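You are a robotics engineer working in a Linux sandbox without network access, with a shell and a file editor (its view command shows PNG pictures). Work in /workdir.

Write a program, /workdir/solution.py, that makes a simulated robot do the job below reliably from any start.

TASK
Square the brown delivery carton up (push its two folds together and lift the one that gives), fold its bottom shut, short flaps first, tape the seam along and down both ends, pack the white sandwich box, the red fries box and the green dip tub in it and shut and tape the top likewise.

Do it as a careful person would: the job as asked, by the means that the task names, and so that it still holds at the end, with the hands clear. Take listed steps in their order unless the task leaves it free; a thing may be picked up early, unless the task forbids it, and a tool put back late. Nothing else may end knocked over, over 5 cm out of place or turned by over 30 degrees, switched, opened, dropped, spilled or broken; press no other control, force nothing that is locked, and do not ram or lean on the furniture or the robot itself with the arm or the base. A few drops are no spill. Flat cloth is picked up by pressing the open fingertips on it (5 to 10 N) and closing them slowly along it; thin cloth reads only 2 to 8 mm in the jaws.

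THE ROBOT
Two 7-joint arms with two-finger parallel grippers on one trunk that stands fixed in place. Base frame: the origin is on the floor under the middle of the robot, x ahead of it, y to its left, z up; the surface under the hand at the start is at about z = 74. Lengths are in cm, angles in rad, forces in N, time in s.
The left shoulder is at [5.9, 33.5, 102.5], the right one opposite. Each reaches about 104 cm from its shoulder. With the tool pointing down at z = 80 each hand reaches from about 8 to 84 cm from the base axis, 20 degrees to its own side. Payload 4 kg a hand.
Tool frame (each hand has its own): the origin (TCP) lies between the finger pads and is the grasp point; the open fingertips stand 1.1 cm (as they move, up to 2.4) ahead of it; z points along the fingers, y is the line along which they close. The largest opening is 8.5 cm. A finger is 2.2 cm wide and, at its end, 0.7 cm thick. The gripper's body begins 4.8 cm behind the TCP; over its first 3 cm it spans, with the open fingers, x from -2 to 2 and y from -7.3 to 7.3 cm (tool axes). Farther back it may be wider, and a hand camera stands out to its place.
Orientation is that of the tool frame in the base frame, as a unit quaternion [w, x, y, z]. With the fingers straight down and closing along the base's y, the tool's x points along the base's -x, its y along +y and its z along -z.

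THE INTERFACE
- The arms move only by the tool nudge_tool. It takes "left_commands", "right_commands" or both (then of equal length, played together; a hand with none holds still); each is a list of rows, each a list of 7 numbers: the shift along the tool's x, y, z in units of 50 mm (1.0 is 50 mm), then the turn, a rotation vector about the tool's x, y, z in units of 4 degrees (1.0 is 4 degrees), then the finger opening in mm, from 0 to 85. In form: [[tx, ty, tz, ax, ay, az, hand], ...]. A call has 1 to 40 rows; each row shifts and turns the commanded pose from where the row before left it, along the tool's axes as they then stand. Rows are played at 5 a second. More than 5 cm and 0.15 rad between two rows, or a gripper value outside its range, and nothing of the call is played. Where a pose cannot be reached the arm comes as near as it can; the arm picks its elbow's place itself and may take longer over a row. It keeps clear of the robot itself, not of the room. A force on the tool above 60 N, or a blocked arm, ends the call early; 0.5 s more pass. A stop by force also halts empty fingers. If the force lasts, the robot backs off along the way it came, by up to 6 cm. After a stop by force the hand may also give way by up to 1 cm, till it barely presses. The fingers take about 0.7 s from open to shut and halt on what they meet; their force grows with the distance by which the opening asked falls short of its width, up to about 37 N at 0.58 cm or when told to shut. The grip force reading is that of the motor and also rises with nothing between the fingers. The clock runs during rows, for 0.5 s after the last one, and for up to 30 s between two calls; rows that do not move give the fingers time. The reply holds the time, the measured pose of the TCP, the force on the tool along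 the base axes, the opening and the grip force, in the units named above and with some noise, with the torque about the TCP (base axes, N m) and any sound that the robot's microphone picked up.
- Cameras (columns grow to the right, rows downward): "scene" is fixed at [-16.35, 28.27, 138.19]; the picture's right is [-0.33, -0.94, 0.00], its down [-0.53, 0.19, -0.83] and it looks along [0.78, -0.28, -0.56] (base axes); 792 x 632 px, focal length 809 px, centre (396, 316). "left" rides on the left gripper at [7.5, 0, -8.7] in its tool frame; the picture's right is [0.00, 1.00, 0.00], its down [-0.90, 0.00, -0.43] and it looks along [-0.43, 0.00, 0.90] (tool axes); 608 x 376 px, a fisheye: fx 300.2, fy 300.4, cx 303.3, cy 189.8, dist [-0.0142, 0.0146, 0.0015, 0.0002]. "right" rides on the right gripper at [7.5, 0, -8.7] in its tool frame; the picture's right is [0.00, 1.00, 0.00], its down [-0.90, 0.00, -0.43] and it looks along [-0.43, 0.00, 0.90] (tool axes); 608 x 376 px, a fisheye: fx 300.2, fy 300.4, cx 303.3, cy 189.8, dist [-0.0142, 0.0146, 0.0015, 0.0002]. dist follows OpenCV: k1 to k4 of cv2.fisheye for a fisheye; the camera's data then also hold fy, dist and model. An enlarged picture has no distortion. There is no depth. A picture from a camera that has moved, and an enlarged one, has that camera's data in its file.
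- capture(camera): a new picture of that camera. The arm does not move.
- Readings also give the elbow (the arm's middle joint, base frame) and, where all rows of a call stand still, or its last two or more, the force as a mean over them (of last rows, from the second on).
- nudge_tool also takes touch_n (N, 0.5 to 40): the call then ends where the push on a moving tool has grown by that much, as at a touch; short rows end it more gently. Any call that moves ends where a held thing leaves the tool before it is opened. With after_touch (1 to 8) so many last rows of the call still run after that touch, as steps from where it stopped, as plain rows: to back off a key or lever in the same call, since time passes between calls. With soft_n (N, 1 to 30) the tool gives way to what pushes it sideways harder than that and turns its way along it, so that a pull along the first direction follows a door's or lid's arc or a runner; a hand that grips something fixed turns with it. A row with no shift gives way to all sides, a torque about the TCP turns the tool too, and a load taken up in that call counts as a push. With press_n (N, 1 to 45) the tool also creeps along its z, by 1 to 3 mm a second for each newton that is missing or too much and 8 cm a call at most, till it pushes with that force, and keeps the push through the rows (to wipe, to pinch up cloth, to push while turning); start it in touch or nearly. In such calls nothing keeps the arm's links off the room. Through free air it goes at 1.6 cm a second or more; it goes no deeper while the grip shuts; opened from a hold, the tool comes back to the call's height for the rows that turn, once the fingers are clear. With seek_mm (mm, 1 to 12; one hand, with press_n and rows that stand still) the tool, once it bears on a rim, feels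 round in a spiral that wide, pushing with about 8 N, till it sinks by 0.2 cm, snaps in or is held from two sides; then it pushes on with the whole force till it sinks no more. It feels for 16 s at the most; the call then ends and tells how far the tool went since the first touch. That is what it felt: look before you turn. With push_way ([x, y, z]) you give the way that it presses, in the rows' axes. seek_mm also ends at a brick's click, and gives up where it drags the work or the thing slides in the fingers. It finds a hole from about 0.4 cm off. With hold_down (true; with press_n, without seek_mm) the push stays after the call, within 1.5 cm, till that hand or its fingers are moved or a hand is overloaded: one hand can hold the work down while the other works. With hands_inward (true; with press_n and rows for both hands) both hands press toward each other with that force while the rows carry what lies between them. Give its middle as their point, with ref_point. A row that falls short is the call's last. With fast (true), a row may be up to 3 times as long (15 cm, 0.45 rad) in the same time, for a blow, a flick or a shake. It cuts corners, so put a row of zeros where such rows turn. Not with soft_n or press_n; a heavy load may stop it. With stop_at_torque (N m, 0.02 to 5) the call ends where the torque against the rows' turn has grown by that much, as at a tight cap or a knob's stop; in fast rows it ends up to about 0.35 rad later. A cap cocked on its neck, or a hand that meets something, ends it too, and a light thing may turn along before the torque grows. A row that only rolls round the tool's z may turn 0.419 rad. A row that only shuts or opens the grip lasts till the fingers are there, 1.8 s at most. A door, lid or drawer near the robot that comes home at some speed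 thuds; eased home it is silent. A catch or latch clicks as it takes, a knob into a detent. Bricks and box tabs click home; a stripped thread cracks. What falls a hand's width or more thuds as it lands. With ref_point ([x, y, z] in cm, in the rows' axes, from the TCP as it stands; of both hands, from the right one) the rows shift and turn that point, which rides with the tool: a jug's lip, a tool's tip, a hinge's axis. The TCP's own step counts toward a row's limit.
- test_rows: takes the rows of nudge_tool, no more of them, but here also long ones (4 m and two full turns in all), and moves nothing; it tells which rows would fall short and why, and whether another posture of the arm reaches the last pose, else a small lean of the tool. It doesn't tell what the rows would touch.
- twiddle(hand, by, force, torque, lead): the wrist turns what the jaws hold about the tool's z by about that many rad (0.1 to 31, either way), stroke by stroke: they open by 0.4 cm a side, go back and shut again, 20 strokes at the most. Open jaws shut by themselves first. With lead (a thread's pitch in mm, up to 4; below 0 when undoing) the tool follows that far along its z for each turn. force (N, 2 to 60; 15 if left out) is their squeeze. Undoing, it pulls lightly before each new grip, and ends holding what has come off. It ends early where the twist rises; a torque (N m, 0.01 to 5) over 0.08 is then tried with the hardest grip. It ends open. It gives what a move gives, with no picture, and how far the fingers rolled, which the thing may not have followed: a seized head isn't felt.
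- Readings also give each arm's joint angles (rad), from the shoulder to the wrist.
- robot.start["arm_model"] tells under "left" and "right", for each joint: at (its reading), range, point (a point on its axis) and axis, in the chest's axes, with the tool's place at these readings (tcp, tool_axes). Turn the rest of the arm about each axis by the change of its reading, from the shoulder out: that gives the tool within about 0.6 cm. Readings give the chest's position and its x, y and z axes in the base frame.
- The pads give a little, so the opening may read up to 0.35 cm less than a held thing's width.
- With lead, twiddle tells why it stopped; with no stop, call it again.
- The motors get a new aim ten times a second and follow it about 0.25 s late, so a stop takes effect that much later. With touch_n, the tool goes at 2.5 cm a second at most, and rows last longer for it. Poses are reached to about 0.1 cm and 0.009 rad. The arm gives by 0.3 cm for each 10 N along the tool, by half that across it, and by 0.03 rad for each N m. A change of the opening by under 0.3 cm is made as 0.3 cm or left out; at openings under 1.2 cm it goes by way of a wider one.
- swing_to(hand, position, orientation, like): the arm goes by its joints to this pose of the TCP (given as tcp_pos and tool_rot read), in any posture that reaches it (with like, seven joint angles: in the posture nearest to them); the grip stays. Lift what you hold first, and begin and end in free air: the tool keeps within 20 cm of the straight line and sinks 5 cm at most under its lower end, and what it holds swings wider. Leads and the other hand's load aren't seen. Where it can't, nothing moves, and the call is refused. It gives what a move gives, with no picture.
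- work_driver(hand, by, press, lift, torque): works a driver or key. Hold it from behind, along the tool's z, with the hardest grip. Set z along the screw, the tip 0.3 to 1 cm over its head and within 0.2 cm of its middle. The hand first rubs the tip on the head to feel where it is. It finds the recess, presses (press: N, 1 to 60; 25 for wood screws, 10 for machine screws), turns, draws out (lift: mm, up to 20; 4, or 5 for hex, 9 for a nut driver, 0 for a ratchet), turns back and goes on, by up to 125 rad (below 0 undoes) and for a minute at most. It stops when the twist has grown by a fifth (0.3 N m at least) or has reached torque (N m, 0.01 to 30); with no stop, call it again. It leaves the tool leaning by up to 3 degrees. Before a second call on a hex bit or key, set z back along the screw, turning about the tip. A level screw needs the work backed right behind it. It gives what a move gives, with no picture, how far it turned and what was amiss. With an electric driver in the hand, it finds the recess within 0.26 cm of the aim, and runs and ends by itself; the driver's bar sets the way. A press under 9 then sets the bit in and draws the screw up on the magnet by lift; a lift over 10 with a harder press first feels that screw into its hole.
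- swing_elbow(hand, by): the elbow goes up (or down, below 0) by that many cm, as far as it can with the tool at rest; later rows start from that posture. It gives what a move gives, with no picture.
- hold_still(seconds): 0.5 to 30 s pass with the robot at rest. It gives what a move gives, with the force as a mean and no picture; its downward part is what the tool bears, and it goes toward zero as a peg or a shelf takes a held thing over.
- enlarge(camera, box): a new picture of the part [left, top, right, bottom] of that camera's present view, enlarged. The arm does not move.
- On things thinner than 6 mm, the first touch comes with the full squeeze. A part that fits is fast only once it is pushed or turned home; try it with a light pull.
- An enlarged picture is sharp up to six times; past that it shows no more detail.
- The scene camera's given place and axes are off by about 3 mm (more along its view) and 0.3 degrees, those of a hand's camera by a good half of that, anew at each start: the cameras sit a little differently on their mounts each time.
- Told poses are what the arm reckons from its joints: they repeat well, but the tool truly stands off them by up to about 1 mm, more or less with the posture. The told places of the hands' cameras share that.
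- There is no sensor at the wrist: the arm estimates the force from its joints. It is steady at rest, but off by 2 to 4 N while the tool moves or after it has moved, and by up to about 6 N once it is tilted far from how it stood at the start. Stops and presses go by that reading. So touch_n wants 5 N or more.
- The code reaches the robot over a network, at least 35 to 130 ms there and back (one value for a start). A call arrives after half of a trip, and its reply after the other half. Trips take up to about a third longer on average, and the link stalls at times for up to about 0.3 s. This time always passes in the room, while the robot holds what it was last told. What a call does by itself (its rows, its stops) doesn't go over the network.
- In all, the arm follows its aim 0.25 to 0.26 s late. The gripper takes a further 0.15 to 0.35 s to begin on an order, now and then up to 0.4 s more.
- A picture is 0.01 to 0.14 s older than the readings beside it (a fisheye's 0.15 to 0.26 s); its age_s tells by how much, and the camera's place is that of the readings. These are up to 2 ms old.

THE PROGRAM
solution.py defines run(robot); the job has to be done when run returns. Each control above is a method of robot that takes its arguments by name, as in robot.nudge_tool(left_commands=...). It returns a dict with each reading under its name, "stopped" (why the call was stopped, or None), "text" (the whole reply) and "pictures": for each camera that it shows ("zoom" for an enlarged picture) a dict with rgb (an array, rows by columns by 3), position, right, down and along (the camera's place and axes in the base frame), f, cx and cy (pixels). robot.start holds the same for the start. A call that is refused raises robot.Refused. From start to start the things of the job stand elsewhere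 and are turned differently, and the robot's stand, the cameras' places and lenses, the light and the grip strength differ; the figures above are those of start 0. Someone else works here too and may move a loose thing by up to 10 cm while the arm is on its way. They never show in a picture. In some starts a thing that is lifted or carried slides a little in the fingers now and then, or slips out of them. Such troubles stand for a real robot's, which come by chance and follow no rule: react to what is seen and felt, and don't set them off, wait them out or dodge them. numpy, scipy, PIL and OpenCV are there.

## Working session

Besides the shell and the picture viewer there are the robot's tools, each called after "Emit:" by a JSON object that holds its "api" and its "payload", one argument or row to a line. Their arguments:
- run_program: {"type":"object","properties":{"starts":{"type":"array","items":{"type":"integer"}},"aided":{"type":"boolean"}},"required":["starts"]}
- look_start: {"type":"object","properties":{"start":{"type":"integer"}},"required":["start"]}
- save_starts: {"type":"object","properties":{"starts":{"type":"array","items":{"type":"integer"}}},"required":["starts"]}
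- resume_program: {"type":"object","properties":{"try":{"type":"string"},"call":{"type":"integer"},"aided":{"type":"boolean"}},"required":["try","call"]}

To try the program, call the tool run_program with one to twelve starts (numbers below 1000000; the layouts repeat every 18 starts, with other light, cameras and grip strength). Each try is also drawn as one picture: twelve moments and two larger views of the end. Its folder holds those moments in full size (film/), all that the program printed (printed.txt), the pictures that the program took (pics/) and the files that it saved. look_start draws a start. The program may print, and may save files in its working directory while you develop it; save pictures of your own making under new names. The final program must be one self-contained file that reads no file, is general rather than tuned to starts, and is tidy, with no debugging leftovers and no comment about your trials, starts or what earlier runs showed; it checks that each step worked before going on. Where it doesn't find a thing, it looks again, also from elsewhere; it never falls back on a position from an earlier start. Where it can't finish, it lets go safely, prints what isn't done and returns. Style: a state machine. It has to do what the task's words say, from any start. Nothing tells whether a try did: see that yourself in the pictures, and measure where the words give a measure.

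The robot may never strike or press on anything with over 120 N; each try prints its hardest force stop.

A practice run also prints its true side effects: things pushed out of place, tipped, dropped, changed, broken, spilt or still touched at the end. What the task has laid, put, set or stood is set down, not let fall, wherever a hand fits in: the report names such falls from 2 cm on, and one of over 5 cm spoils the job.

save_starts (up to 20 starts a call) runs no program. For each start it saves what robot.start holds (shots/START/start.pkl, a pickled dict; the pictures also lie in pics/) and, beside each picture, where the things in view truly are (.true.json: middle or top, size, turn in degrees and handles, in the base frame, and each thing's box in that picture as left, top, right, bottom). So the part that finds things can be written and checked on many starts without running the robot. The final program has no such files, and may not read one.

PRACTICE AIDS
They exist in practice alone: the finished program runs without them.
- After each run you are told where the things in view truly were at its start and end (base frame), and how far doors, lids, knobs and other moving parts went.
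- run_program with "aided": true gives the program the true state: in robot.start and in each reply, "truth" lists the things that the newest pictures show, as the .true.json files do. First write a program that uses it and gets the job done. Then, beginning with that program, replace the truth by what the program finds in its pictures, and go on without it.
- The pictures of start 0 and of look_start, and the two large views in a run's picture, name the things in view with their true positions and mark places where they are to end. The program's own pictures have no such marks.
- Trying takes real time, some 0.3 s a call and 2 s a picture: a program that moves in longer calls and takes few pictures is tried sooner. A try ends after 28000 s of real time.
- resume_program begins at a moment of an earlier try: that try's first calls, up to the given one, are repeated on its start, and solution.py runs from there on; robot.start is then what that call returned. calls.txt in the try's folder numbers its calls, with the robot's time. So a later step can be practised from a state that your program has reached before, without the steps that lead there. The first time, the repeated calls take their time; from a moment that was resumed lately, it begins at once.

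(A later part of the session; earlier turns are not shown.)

```bash
cd /workdir && ls && wc -l src/*
```

```text
__pycache__
build.sh
dev
dry.sh
lg.sh
log.txt
mk.sh
mont.py
pics
rk.sh
rl.sh
runs
shots
solution.py
src
start0
tl.sh
tmp
vt.sh
  163 src/10_geometry.py
  313 src/20_arms.py
  301 src/30_eyes.py
  362 src/40_poses.py
  598 src/50_job.py
 1737 total
```

```bash
cd /workdir && cat src/50_job.py
```

```text
# --------------------------------------------------------------------------------------------- job

class Roller:
    """The tape gun's roller on one face of the carton. A spot is its x, the gun's lean and its height over the top."""

    def __init__(self, job, spot, push):
        self.job, self.spot, self.push = job, spot, push
        self.unloaded = job.arms.force('right')
        self.land()

    def load(self):
        return (self.unloaded - self.job.arms.force('right')) @ self.job.box.R @ self.push

    def overloaded(self):
        return self.load() > 14 or self.job.arms.width('right') > HANDLE + 0.12

    def land(self):
        """Go on toward the card till tape is heard to come off, or the roller bears on it."""
        for _ in range(14):
            self.job.lead(step=0.5, hold=2, right=self.job.roller(self.spot))
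            if self.load() > 8 or self.overloaded():
                return
            self.spot = self.spot + 0.25 * self.push
            if 'rip' in self.job.arms.heard:
                return
        raise Trouble('the roller does not meet the carton')

    def roll(self, *strokes):
        """Roll on by strokes, pressing just so hard that tape comes off in each."""
        for stroke in strokes:
            self.job.lead(step=0.6, hold=2, right=self.job.roller(self.spot, self.spot + stroke))
            self.spot = self.spot + stroke
            if self.overloaded():
                self.spot = self.spot - 0.2 * self.push
            elif 'rip' not in self.job.arms.heard:
                self.spot = self.spot + 0.25 * self.push
                self.land()

    def lift(self, *offsets, to):
        """Leave the face and go round the corner."""
        self.job.lead(step=0.7, turn=5, hold=2, right=self.job.roller(*(self.spot + offset for offset in offsets), to))


class Job:
    """The state machine. Each state does one step, checks it and returns the next state."""

    ATTEMPTS = 4
    COURSE = [(23, -10, -TAIL), (13, -32, -TAIL), (11, 8, 1), (-12, 28, 1), (-13, 58, -TAIL)]     # of the roller, in short

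    def __init__(self, robot):
        self.robot = robot
        self.arms = Arms(robot, self.clearance)
        self.eyes = Eyes(robot, self.arms)
        self.box, self.shape = None, Shape(LYING, shear=FLAT)
        self.bench = self.work = self.gun = self.gun_home = None
        self.food, self.packed = {}, {}     # places outside the carton and in it
        self.rolled, self.taped = False, set()
        self.setbacks = Counter()

    def run(self, state):
        while state:
            try:
                state = state()
            except (Trouble, self.robot.Refused) as trouble:
                print(f'{state.__name__}: {trouble}')
                state = self.recover(state, trouble)

    def recover(self, state, trouble):
        """Get clear of everything; then try the step again, or give up."""
        step = state.__name__, self.shape.turns, len(self.food)
        self.setbacks[step] += 1
        if isinstance(trouble, Slip) and trouble.thing == GUN:
            self.gun = Pose.on_table(*trouble.place.p[:2], self.gun.yaw, GUN_HEIGHT)
        elif isinstance(trouble, Slip):
            self.food[trouble.thing] = Pose.on_table(*trouble.place.p[:2], trouble.place.yaw)
        try:
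            self.back_off()
        except (Trouble, self.robot.Refused) as trouble:
            print(f'back_off: {trouble}')
        if state == self.give_up:
            return None
        if self.setbacks[step] >= self.ATTEMPTS:
            return self.give_up
        if state in (self.fetch_gun, self.tape, self.return_gun, self.turn_gun, self.overturn_gun):
            return self.return_gun if self.arms.carrying['right'] else self.locate_gun
        if state == self.inspect:
            return self.inspect if self.rolled else self.fetch_gun
        return self.locate_food if isinstance(trouble, Slip) else state

    # ------------------------------------------------------------------------------------- helpers

    @property
    def deck(self):
        return MIDDLE[self.shape.turns] + 5.3

    def room(self, points):
        """How far points are from the carton and from the leaflet."""
        corners = np.vstack(carton_model(self.shape)['brown'])
        beyond = np.abs(self.box.local(points) - (corners.max(0) + corners.min(0)) / 2) - np.ptp(corners, axis=0) / 2
        carton = np.linalg.norm(excess(beyond), axis=1) + np.minimum(beyond.max(1), 0)
        return np.minimum(carton, self.bench.leaflet(points))

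    def clearance(self, points):
        """The same, and from what lies low on the table or hangs high over it."""
        height = points[:, 2] - TABLE
        return np.minimum.reduce([self.room(points) if self.bench else height - 27, height - 5, 78 - height])

    def lead(self, **order):
        """Arms.move with the ways given in the carton's axes."""
        for hand in set(HANDS) & set(order):
            order[hand] = [self.box @ pose for pose in listed(order[hand])]
        return self.arms.move(**order)

    def rise(self, *hands, height):
        """Lift hands that are lower to that height over the table."""
        aims = {hand: self.arms.aim[hand] for hand in hands if self.arms.aim[hand].p[2] < TABLE + height}
        if aims:
            self.arms.move(**{hand: [within_reach(hand, aim.moved(share * (TABLE + height - aim.p[2]) * Z), REACH - 1)
                                     for share in (0.5, 1)] for hand, aim in aims.items()})

    def back_off(self):
        arms = self.arms
        arms.settle(*HANDS)
        if self.gun_upright():
            self.rise('right', height=self.deck + 23)
            self.lead(right=self.roller((20, 0, 5)))
        for hand in HANDS:
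            if not arms.carrying[hand]:
                arms.set_fingers(hand, min(85, 10 * arms.width(hand) + 10))
                arms.shift(step=1, **{hand: -2.5 * arms.aim[hand].R[:, 2] + Z})
        self.rise(*(hand for hand in HANDS if arms.carrying[hand] != GUN), height=self.deck + 14)

    def close_in(self, name, place, find, ways, near=2.0):
        """Go to the start of the ways that suit a thing's place and look, till it is seen in that place."""
        for attempt in range(6):
            hovering = {hand: [within_reach(hand, way[0], REACH), *way[1:]] for hand, way in ways(place).items()}
            self.arms.travel(**hovering)
            seen = find(place)
            if seen and place.gap(seen)[0] < near and place.gap(seen)[1] < 4 * near:
                return seen
            place = seen or self.look_around(name, place, find, list(hovering))
            if name == CARTON:
                self.box = place
        raise Trouble(f'the {name} does not stay in one place')

    def look_around(self, name, place, find, hands):
        """Look for a thing again from higher up and from other sides."""
        for offset in (vec(-8, 0, 0), vec(-4, 9, 0), vec(-4, -9, 0)):
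            self.arms.travel(**{hand: overlooking(hand, place.p + offset - 16 * SIDE[hand] * (len(hands) - 1) * Y) for hand in hands})
            seen = find(place)
            if seen:
                return seen
        raise Trouble(f'the {name} is not to be seen')

    def find_carton(self, near=2.0, **ways):
        """Go to the start of ways given in the carton's axes and see where it stands."""
        self.box = self.close_in(CARTON, self.box, lambda guess: self.eyes.carton(guess, self.shape),
                                 lambda box: {hand: [box @ pose for pose in listed(way)] for hand, way in ways.items()}, near)

    def watch(self):
        """Turn both hands' cameras on the carton."""
        self.arms.travel(**{hand: within_reach(hand, self.box @ watching(hand, self.deck)) for hand in HANDS})

    def looks_like(self, *shapes):
        """Take on the likeliest of the shapes and tell if it is the first."""
        self.shape, self.box = self.eyes.likeliest(self.box, shapes)
        return self.shape == shapes[0]

    # ------------------------------------------------------------------------- finding and squaring

    def survey(self):
        found = self.eyes.survey()
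        for places in ([(55, 22), (72, -40)], [(62, 10), (60, -52)], [(45, 34), (62, -18)], None):
            missing = [name for name in (CARTON, GUN, *SIZE) if name not in found]
            if not missing:
                break
            if places is None:
                raise Trouble('not found: ' + ', '.join(missing))
            self.arms.travel(**{hand: overlooking(hand, place) for hand, place in zip(HANDS, places)})
            found = {**found, **self.eyes.survey()}
        self.box, self.gun = found.pop(CARTON), found.pop(GUN)
        self.food = {name: found[name] for name in SIZE}
        self.bench = Bench(self.box, self.eyes.table_edge(self.box), self.gun, self.food)
        return self.square

    def make_room(self):
        """Slide the flat to the right, for the left hand to fit in between it and the food."""
        tip = at_fold(-1, -10, 2.5, 12)
        self.find_carton(left=[tip.moved(8 * Z), tip])
        before = self.box
        self.lead(step=1.5, left=tip)
        self.lead(step=0.2, touch=7, left=tip.moved(-2.4 * Z))
        self.arms.shift(step=0.5, left=3.5 * before.R[:, 0])
        self.find_carton(near=5, left=tip.moved(vec(2, 0, 8)))
        if before.local(self.box.p)[0] < 1:
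            raise Trouble('the flat does not slide')
        return self.square

    def square(self):
        """Push the folds together, lift the right one, and work the creases till the walls stay square."""
        arms = self.arms
        self.looks_like(*(Shape(LYING, shear) for shear in (FLAT, 15, 30, 45, 60, 75, 90)))
        start = self.shape.shear
        if crowded(self.box, self.food):
            return self.make_room

        def hands(flat, angles, gap=0.0, height=0.0):
            """Both ways through angles of the walls, with the carton sliding away from the food meanwhile."""
            shift, (lean, tilt) = self.bench.squaring_shift(flat, self.food), fold_posture(flat)
            wall_tilt = least_tilt(flat, lambda tilt: at_walls(95, tilt)[1].moved(vec(shift, 0, 2)), REACH)
            ways = {'left': [], 'right': []}
            for angle in angles:
                tips = at_walls(angle, wall_tilt) if angle > 90 else at_folds(angle, lean, np.interp(angle, [30, 90], [tilt, wall_tilt]), gap)
                for hand, tip in zip(HANDS, tips):
                    ways[hand].append(flat @ tip.moved(vec(np.interp(angle, [max(start, 25), 120], [0, shift]), 0, height)))
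            return ways

        def ahead(flat):
            hovers, ways = hands(flat, [start], 1.5, 10), hands(flat, [start, 90, 135])
            return {hand: hovers[hand] + ways[hand] for hand in HANDS}

        flat = self.box = self.close_in(CARTON, self.box, lambda guess: self.eyes.carton(guess, self.shape), ahead)
        arms.move(step=2, hold=1, **hands(flat, [start], 1.5))
        arms.move(step=0.3, **hands(flat, [start]))
        for angles in ((15, 20), (25, 30), (35, 40), (45, 50), range(55, 91, 5), range(91, 136, 4)):
            if angles[-1] > start:
                arms.move(step=0.7, **hands(flat, [angle for angle in angles if angle > start]))
                if arms.squeeze(flat) > 32:
                    raise Trouble('the folds do not give')
                self.box = flat.moved((flat.local(arms.aim['left'].p)[0] + 14) * flat.R[:, 0])
        arms.wait(10)
        self.lead(step=1, right=[pose.moved(0 * X) for pose in ()])
        self.watch()
        if not self.looks_like(*(Shape(LYING, shear) for shear in (90, 60, 30, FLAT))):
            raise Trouble('the carton does not stay square')
        self.work = self.bench.work_place(BOTTOM_UP, self.food)
        return self.turn

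    # ------------------------------------------------------------------------------------- turning

    def turn(self):
        """Give the carton a quarter turn away from the robot, on its way to the work place."""
        before = self.shape
        self.carry(self.box.toward(self.work, 0.5) if before.turns == BOTTOM_UP else self.work, 90)
        if not self.looks_like(Shape(before.turns + 1), before):
            raise Trouble('the carton has not turned')
        return {BOTTOM_UP: self.fold_short, ON_ITS_SIDE: self.turn, UPRIGHT: self.pack}[self.shape.turns]

    def carry(self, goal, angle):
        """Take the carton between both hands and set it down at the goal, turned by 0 or 90 degrees."""
        turns = self.shape.turns
        heights = MIDDLE[turns], MIDDLE[turns + angle // 90]
        offset = {ON_ITS_SIDE: -2 * Y, UPRIGHT: 2 * Z}.get(turns, 0 * Z)

        def hands(box, *stages):
            """Both ways through stages of share of the way, lift and gap."""
            tilts = [least_tilt(place, lambda tilt: pivot((height + 4) * Z, tilt, 3)) for place, height in zip((box, goal), heights)]
            ways = {'left': [], 'right': []}
            for share, lift, gap in stages:
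                c, s = cos_sin(share * angle)
                middle = (heights[0] * c + heights[1] * s + lift) * Z + rot(X, -share * angle) @ offset
                place = box.toward(goal, share)
                ways['left'].append(place @ turner(middle, 15 + angle * (0.5 - share), gap))
                ways['right'].append(place @ pivot(middle, tilts[0] + share * (tilts[1] - tilts[0]), gap))
            return ways

        def go(*stages, **order):
            self.arms.move(**hands(self.box, *stages), **order)

        aloft = [(share, 1.2 if angle else 2, -0.5) for share in np.linspace(0, 1, 13)]
        self.box = self.close_in(CARTON, self.box, lambda guess: self.eyes.carton(guess, self.shape),
                                 lambda box: hands(box, (0, 4, 5), *aloft[::3], (1, 4, 5)))
        go((0, 0, 2), step=2)
        go((0, 0, -0.5), step=0.4, hold=3)
        if self.arms.spread(self.box) < 0.2:
            go((0, 0, 4), step=1)
            raise Trouble('the hands do not feel the carton')
        go(*aloft, step=1, turn=4)
        go((1, 0.1, -0.5), step=0.3, hold=2)
        go((1, 0.1, 1), step=0.4)
        go((1, 0.1, 4), (1, 4, 5), step=2, hold=1)
        self.box = goal

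    def put_right(self):
        """Carry the carton back to the work place if it has left it. Tells whether it had."""
        distance, angle = self.box.gap(self.work)
        if distance > 4 or angle > 12:
            self.carry(self.work, 0)
            return True
        return False

    # ------------------------------------------------------------------------------------- folding

    def fold_short(self):
        """Press both short flaps in past level, so that they stay nearly flat."""
        deck, deepest = self.deck, 130 if self.shape.turns == BOTTOM_UP else 120

        def flaps(angles, shift=0 * X):
            return {hand: [at_short_flap(SIDE[hand], deck, angle).moved(shift * vec(SIDE[hand], 1, 1)) for angle in angles]
                    for hand in HANDS}
< truncated lines 301-303 >
...ps([0, 60, deepest]).items()})
        if self.put_right():
            return self.fold_short
        self.lead(step=2, **flaps([-20]))
        self.lead(step=1, **flaps(range(-10, deepest + 1, 10)))
        self.arms.wait(10)
        self.lead(step=1.2, **flaps(range(deepest - 10, 49, -10)))
        self.lead(step=2, **{hand: way + hovers[hand] for hand, way in flaps([20], 2 * Z).items()})
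        self.watch()
        if not self.looks_like(self.shape._replace(short=77), self.shape._replace(short=20)):
            raise Trouble('the short flaps do not stay down')
        return self.fold_long

    def fold_long(self):
        """Crease the next long flap over the short ones, which the right hand holds down for the first."""
        arms, deck = self.arms, self.deck
        side, name = (-1, 'near') if self.shape.near < 30 else (1, 'far')
        rest = getattr(self.shape, name)

        def flap(angles, grip=0, back=0.0):
            return [at_long_flap(side, deck, angle, grip, back) for angle in angles]

        holder = [on_short_flaps(deck, height) for height in (12, 3, -1.5)] if side < 0 else watching('right', deck)
        self.find_carton(left=flap([rest], 40, 7) + flap([rest, 75]), right=holder)
        if self.put_right():
            return self.fold_long
        self.lead(step=2, left=flap([rest], 40, 7) + flap([rest], 40))
        arms.set_fingers('left', 0)
        if not 0.1 < arms.width('left') < 0.9:
            raise Trouble(f'the fingers missed the {name} flap')
        if side < 0:
            self.lead(step=1.5, hold=2, right=holder)
        self.lead(left=flap(range(rest + 5, 46, 5)))
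        if side < 0:
            self.lead(step=2, right=[holder[0], holder[0].moved(12 * X)])
        self.lead(left=flap(range(50, 76, 5)))
        arms.wait(8)
        self.lead(left=flap(range(70, 39, -5)))
        arms.set_fingers('left', 30)
        self.lead(hold=1, left=flap([40], 40, 7))
        if not self.looks_like(self.shape._replace(**{name: 38}), self.shape._replace(**{name: 5})):
            raise Trouble(f'the {name} flap has sprung back')
        return self.fold_long if self.shape.far < 30 else self.fetch_gun

    # -------------------------------------------------------------------------------------- taping

    def fetch_gun(self):
        arms = self.arms

        def way(gun):
            skew = gun_skew(gun)
            grip = (gun @ gun_grip(skew)).opened(55 + 0.6 * abs(skew))
            upright = [self.box @ taping(x, self.deck + z, lean) @ gun_grip() for x, lean, z in self.COURSE]
            lifted = within_reach('right', grip.moved(3 * Z), LADEN)
            return {'right': [grip.moved(7 * Z), grip] + upending(lifted, upright[0], self.room) + upright}

        self.gun = self.close_in(GUN, self.gun, self.eyes.gun, way)
        self.gun_home = self.gun_home or self.gun
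        self.take_handle(way(self.gun)['right'][1])
        arms.carrying['right'], arms.held['right'] = GUN, gun_grip()
        arms.move(step=0.7, right=[within_reach('right', arms.aim['right'].moved(lift * Z), LADEN) for lift in (1, 3)])
        return self.return_gun if self.rolled else self.tape

    def lower(self, hand, tool, name):
        """Bring a hand down beside or round a thing, feeling for anything in its way."""
        if self.arms.move(step=0.5, hold=1, touch=7, **{hand: [over(tool, 5), tool]}):
            raise Trouble(f'the fingers do not get down beside the {name}')

    def take_handle(self, tool):
        self.lower('right', tool, GUN)
        self.arms.set_fingers('right', 0)
        if abs(self.arms.width('right') - HANDLE) > 0.25:
            self.arms.set_fingers('right', 70)
            raise Trouble('the fingers missed the handle')

    def locate_gun(self):
        """See how the gun lies. One that has fallen may have to be turned round or over."""
        self.gun = self.look_around(GUN, self.gun, lambda guess: self.eyes.gun(guess) or self.eyes.overturned_gun(guess), ['right'])
        if gun_turn(self.gun, self.room):
            return self.turn_gun
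        return self.fetch_gun if face_up(self.gun) else self.overturn_gun

    def turn_gun(self):
        """Push the handle round toward the hand."""
        turn = np.clip(gun_turn(self.gun, self.room), -90, 90)
        way = [beside_handle(spun(self.gun, angle), turn) for angle in np.linspace(-8 * np.sign(turn), turn, 10)]
        self.arms.travel(right=[within_reach('right', way[0].moved(9 * Z), REACH), *way])
        self.lower('right', way[0], GUN)
        self.arms.move(step=0.5, touch=15, right=way)
        self.rise('right', height=14)
        return self.locate_gun

    def overturn_gun(self):
        """Stand the gun on its nose by a grip that lets it swivel, roll it half round and lay it on its back."""
        def way(gun):
            up, down = overturning(gun)
            return {'right': [up[0].moved(9 * Z).opened(55), *up, *down]}

        arms = self.arms
        self.gun = self.close_in(GUN, self.gun, self.eyes.overturned_gun, way)
        up, down = overturning(self.gun)
        self.take_handle(up[0])
        arms.set_fingers('right', 10 * HANDLE - 3)
        arms.move(step=1, turn=6, right=up + down[:1])
        arms.move(step=0.5, hold=1, touch=15, right=down)
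        self.release('right')
        self.rise('right', height=14)
        return self.locate_gun

    def gun_upright(self):
        return self.arms.carrying['right'] == GUN and (self.arms.aim['right'] @ self.arms.held['right'].inverse()).R[2, 2] < 0.5

    def roller(self, *spots):
        """The tool's poses for spots of the gun's roller: its x, the gun's lean, its height over the carton's top."""
        return [taping(x, self.deck + z, lean) @ self.arms.held['right'] for x, lean, z in spots]

    def tape(self):
        """Hold the long flaps shut and roll the tape up the right end, along the seam and down the left end."""
        arms, deck = self.arms, self.deck
        arms.move(right=upending(arms.aim['right'], self.box @ self.roller(self.COURSE[0])[0], self.room))
        self.find_carton(left=[on_long_flaps(deck, 12), on_long_flaps(deck, 0), beside_seam(deck, 0)])
        self.lead(step=2, left=[on_long_flaps(deck, 12), on_long_flaps(deck, 7)])
        self.lead(step=1, left=on_long_flaps(deck, 0))
        self.lead(step=0.4, hold=3, left=on_long_flaps(deck, -2.2))

        self.lead(step=1.5, hold=2, right=self.roller((19, -32, -TAIL), (15.5, -32, -TAIL)))
        roller = Roller(self, vec(14.5, -32, -TAIL), -X)
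        roller.roll(*[(0, 0, TAIL / 2 - 0.1)] * 2)
        roller.lift((1.5, 7, 0.4), (1.5, 22, 2.8), to=(11.4, 8, 2.6))
        roller = Roller(self, vec(11.4, 8, 2), -Z)
        roller.roll(*[(-2.8, 0, 0)] * 3)
        self.lead(step=0.7, left=on_long_flaps(deck, 2, 85))
        self.lead(left=[on_long_flaps(deck, 3, 0).moved(-3 * X), beside_seam(deck, 3)])
        self.lead(step=0.5, hold=3, left=[beside_seam(deck, 0), beside_seam(deck, -1.5)])
        roller.roll(*[(-3, 4, 0)] * 5)
        roller.lift((-0.4, 2, 1.3), (-3, 12, 1.1), to=(-15.2, 58, -1))
        roller = Roller(self, vec(-14.5, 58, -1), X)
        roller.roll(*[(0, 0, 0.5 - TAIL / 2)] * 2)
        self.cut_tape(roller.spot)

        self.shape, self.rolled = Shape(self.shape.turns, short=90, near=90, far=90), True
        self.lead(step=1, left=beside_seam(deck, 4))
        self.lead(left=beside_seam(deck, 8).moved(-10 * X))
        return self.return_gun

    def cut_tape(self, spot):
        """Lean the blade onto the tape, then take the gun back over the carton."""
        for lean in (49, 45, 41, 37, 33):
            self.lead(turn=2, hold=2, right=self.roller((spot[0], lean, spot[2])))
            if self.arms.heard.endswith('snap'):
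                break
        self.lead(step=0.7, right=self.roller((-16.5, lean, spot[2])))
        self.lead(right=self.roller((-17, 24, 4), (20, 0, 5)))

    def return_gun(self):
        arms = self.arms
        self.gun = gun_rest(self.gun_home)
        if self.gun_upright():
            lifted = within_reach('right', (self.gun @ gun_grip()).moved(4 * Z), LADEN)
            arms.move(right=upending(lifted, self.box @ self.roller(self.COURSE[0])[0], self.room)[::-1])
        self.set_down('right', self.gun, 4)
        if not self.eyes.gun(self.gun):
            raise Trouble('the tape gun is not lying in its place')
        return self.inspect

    def inspect(self):
        """See that the flaps are shut and that the tape runs along the seam and down both ends."""
        self.watch()
        turns = self.shape.turns
        shut = self.looks_like(Shape(turns, short=90, near=90, far=90), Shape(turns, short=77, near=38, far=38))
        self.rolled = False
        if not shut or not self.eyes.taped(self.box, self.deck):
            raise Trouble('the tape does not cover the seam and both ends')
        self.taped.add(turns)
        if turns == UPRIGHT:
            return self.finish
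        far = not all(choose_grip('right', name, self.food, self.box) for name in self.food)
        self.work = self.bench.work_place(UPRIGHT, self.food, far)
        return self.turn

    # ------------------------------------------------------------------------------------- packing

    def pack(self):
        """Put the next piece of food in; the left hand passes on what the right cannot reach."""
        arms, name = self.arms, next(iter(self.food))
        self.put_back()
        self.put_right()
        if not choose_grip('right', name, self.food, self.box):
            self.pass_on(name)
        self.park('left')
        self.pick('right', name, 22, lambda held: self.box @ berths(name, held, self.packed)[0])
        lowered, final = (berth @ arms.held['right'] for berth in berths(name, arms.held['right'], self.packed))
        self.find_carton(right=[lowered.moved(21 * Z), lowered])
        self.lead(step=1.5, right=[lowered.moved(21 * Z), lowered.moved(7 * Z)])
        if not self.lead(step=0.5, touch=8, right=lowered.moved(0.5 * Z)):
            self.lead(step=0.4, hold=2, right=[final.moved(0.5 * Z), final])
        place = arms.pose('right') @ arms.held['right'].inverse()
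        if place.p[2] - TABLE + SIZE[name][2] > self.deck - 0.5:
            raise Trouble(f'the {name} does not go in')
        self.release('right')
        self.food[name] = Pose.on_table(*place.p[:2], place.yaw, place.p[2] - TABLE)
        arms.move(step=2, hold=1, right=arms.aim['right'].moved((TABLE + 22 - place.p[2]) * Z))
        return self.locate_food

    def locate_food(self):
        """See whether the piece of food that was held last lies in the carton, or where else."""
        name = next(iter(self.food))
        guess, find = self.food[name], lambda place: self.eyes.food(name, place)
        hand = min(HANDS, key=lambda hand: self.arms.pose(hand).gap(guess)[0])
        seen = self.food[name] = find(guess) or self.look_around(name, guess, find, [hand])
        if outside(self.box.local(seen.p), HALF_LENGTH, HALF_WIDTH) < -1.5:
            self.packed[name] = self.box.inverse() @ self.food.pop(name)
        elif self.bench.off_board(seen.p) < 0:
            self.food[name] = Pose.on_table(*seen.p[:2], seen.yaw, BOARD)
        return self.pack if self.food else self.fold_short

    def park(self, hand):
        self.arms.travel(**{hand: parked(hand)})

    def pass_on(self, name):
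        def spot(held):
            turns = range(0, 360, 15 if name == TUB else 180)
            return min((self.bench.spot(self.box) @ Pose(0 * X, rot(Z, turn)) for turn in turns),
                       key=lambda place: awkwardness('left', place @ held, self.box))

        self.arms.travel(right=within_reach('right', self.box @ watching('right', self.deck)))
        self.pick('left', name, 8, spot)
        place = spot(self.arms.held['left'])
        self.set_down('left', place)
        self.food[name] = place

    def pick(self, hand, name, lift, goal):
        """Take a piece of food and lift it, in a posture that suits the place to which a grip takes it."""
        arms = self.arms

        def grip(place):
            self.food[name] = place
            choice = choose_grip(hand, name, self.food, self.box)
            if not choice:
                raise Trouble(f'the {hand} hand does not reach the {name}')
            return choice

        def way(place):
            turned, held = grip(place)
            aloft = [within_reach(hand, (end @ held).moved(lift * Z)) for end in (turned, goal(held))]
            return {hand: [over(turned @ held, 8).opened(78), turned @ held, *aloft, goal(held) @ held]}

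        self.food[name], held = grip(self.close_in(name, self.food[name], lambda guess: self.eyes.food(name, guess), way))
        tool = self.food[name] @ held
        arms.travel(**{hand: [over(tool, 5), *way(self.food[name])[hand][1:]]})
        self.lower(hand, tool, name)
        if not arms.grasp(hand, SIZE[name][1], 5):
            arms.set_fingers(hand, 78)
            raise Trouble(f'the fingers missed the {name}')
        arms.carrying[hand], arms.held[hand] = name, held
        arms.shift(step=0.7, **{hand: 2 * Z})
        self.rise(hand, height=tool.p[2] - TABLE + lift)

    def set_down(self, hand, place, height=7):
        """Put what a hand carries at the place and lift the hand off it."""
        arms = self.arms
        tool, reach = place @ arms.held[hand], LADEN if arms.carrying[hand] == GUN else REACH
        arms.travel(**{hand: [within_reach(hand, tool.moved(height * Z), reach), tool]})
        arms.move(step=1.2, **{hand: within_reach(hand, tool.moved(3 * Z), reach)})
        arms.move(step=0.5, hold=2, touch=12, **{hand: [tool.moved(0.8 * Z), tool.moved(0.4 * Z), tool]})
        self.release(hand)
        tool = arms.aim[hand]
        arms.move(step=1.5, hold=1, **{hand: [over(tool, 3), within_reach(hand, over(tool, 7), REACH)]})

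    def put_back(self):
        """Set down what the hands hold where it came from."""
        for hand, thing in self.arms.carrying.items():
            if thing:
                self.set_down(hand, gun_rest(self.gun_home) if thing == GUN else self.food[thing])

    def release(self, hand):
        self.arms.carrying[hand] = None
        self.arms.set_fingers(hand, max(50, 10 * self.arms.width(hand) + 8))

    # -------------------------------------------------------------------------------------- ending

    def finish(self):
        self.arms.travel(**{hand: parked(hand) for hand in HANDS})
        print('The carton is packed and taped.')

    def give_up(self):
        """Set down what the hands hold and tell what is left to do."""
        steps = {'squaring the carton': self.work, 'taping its bottom': BOTTOM_UP in self.taped,
                 'packing it': self.bench and not self.food, 'taping its top': UPRIGHT in self.taped}
        print('Not done: ' + (', '.join(step for step, done in steps.items() if not done) or 'tidying up'))
        self.put_back()


def run(robot):
    job = Job(robot)
    job.run(job.survey)
```

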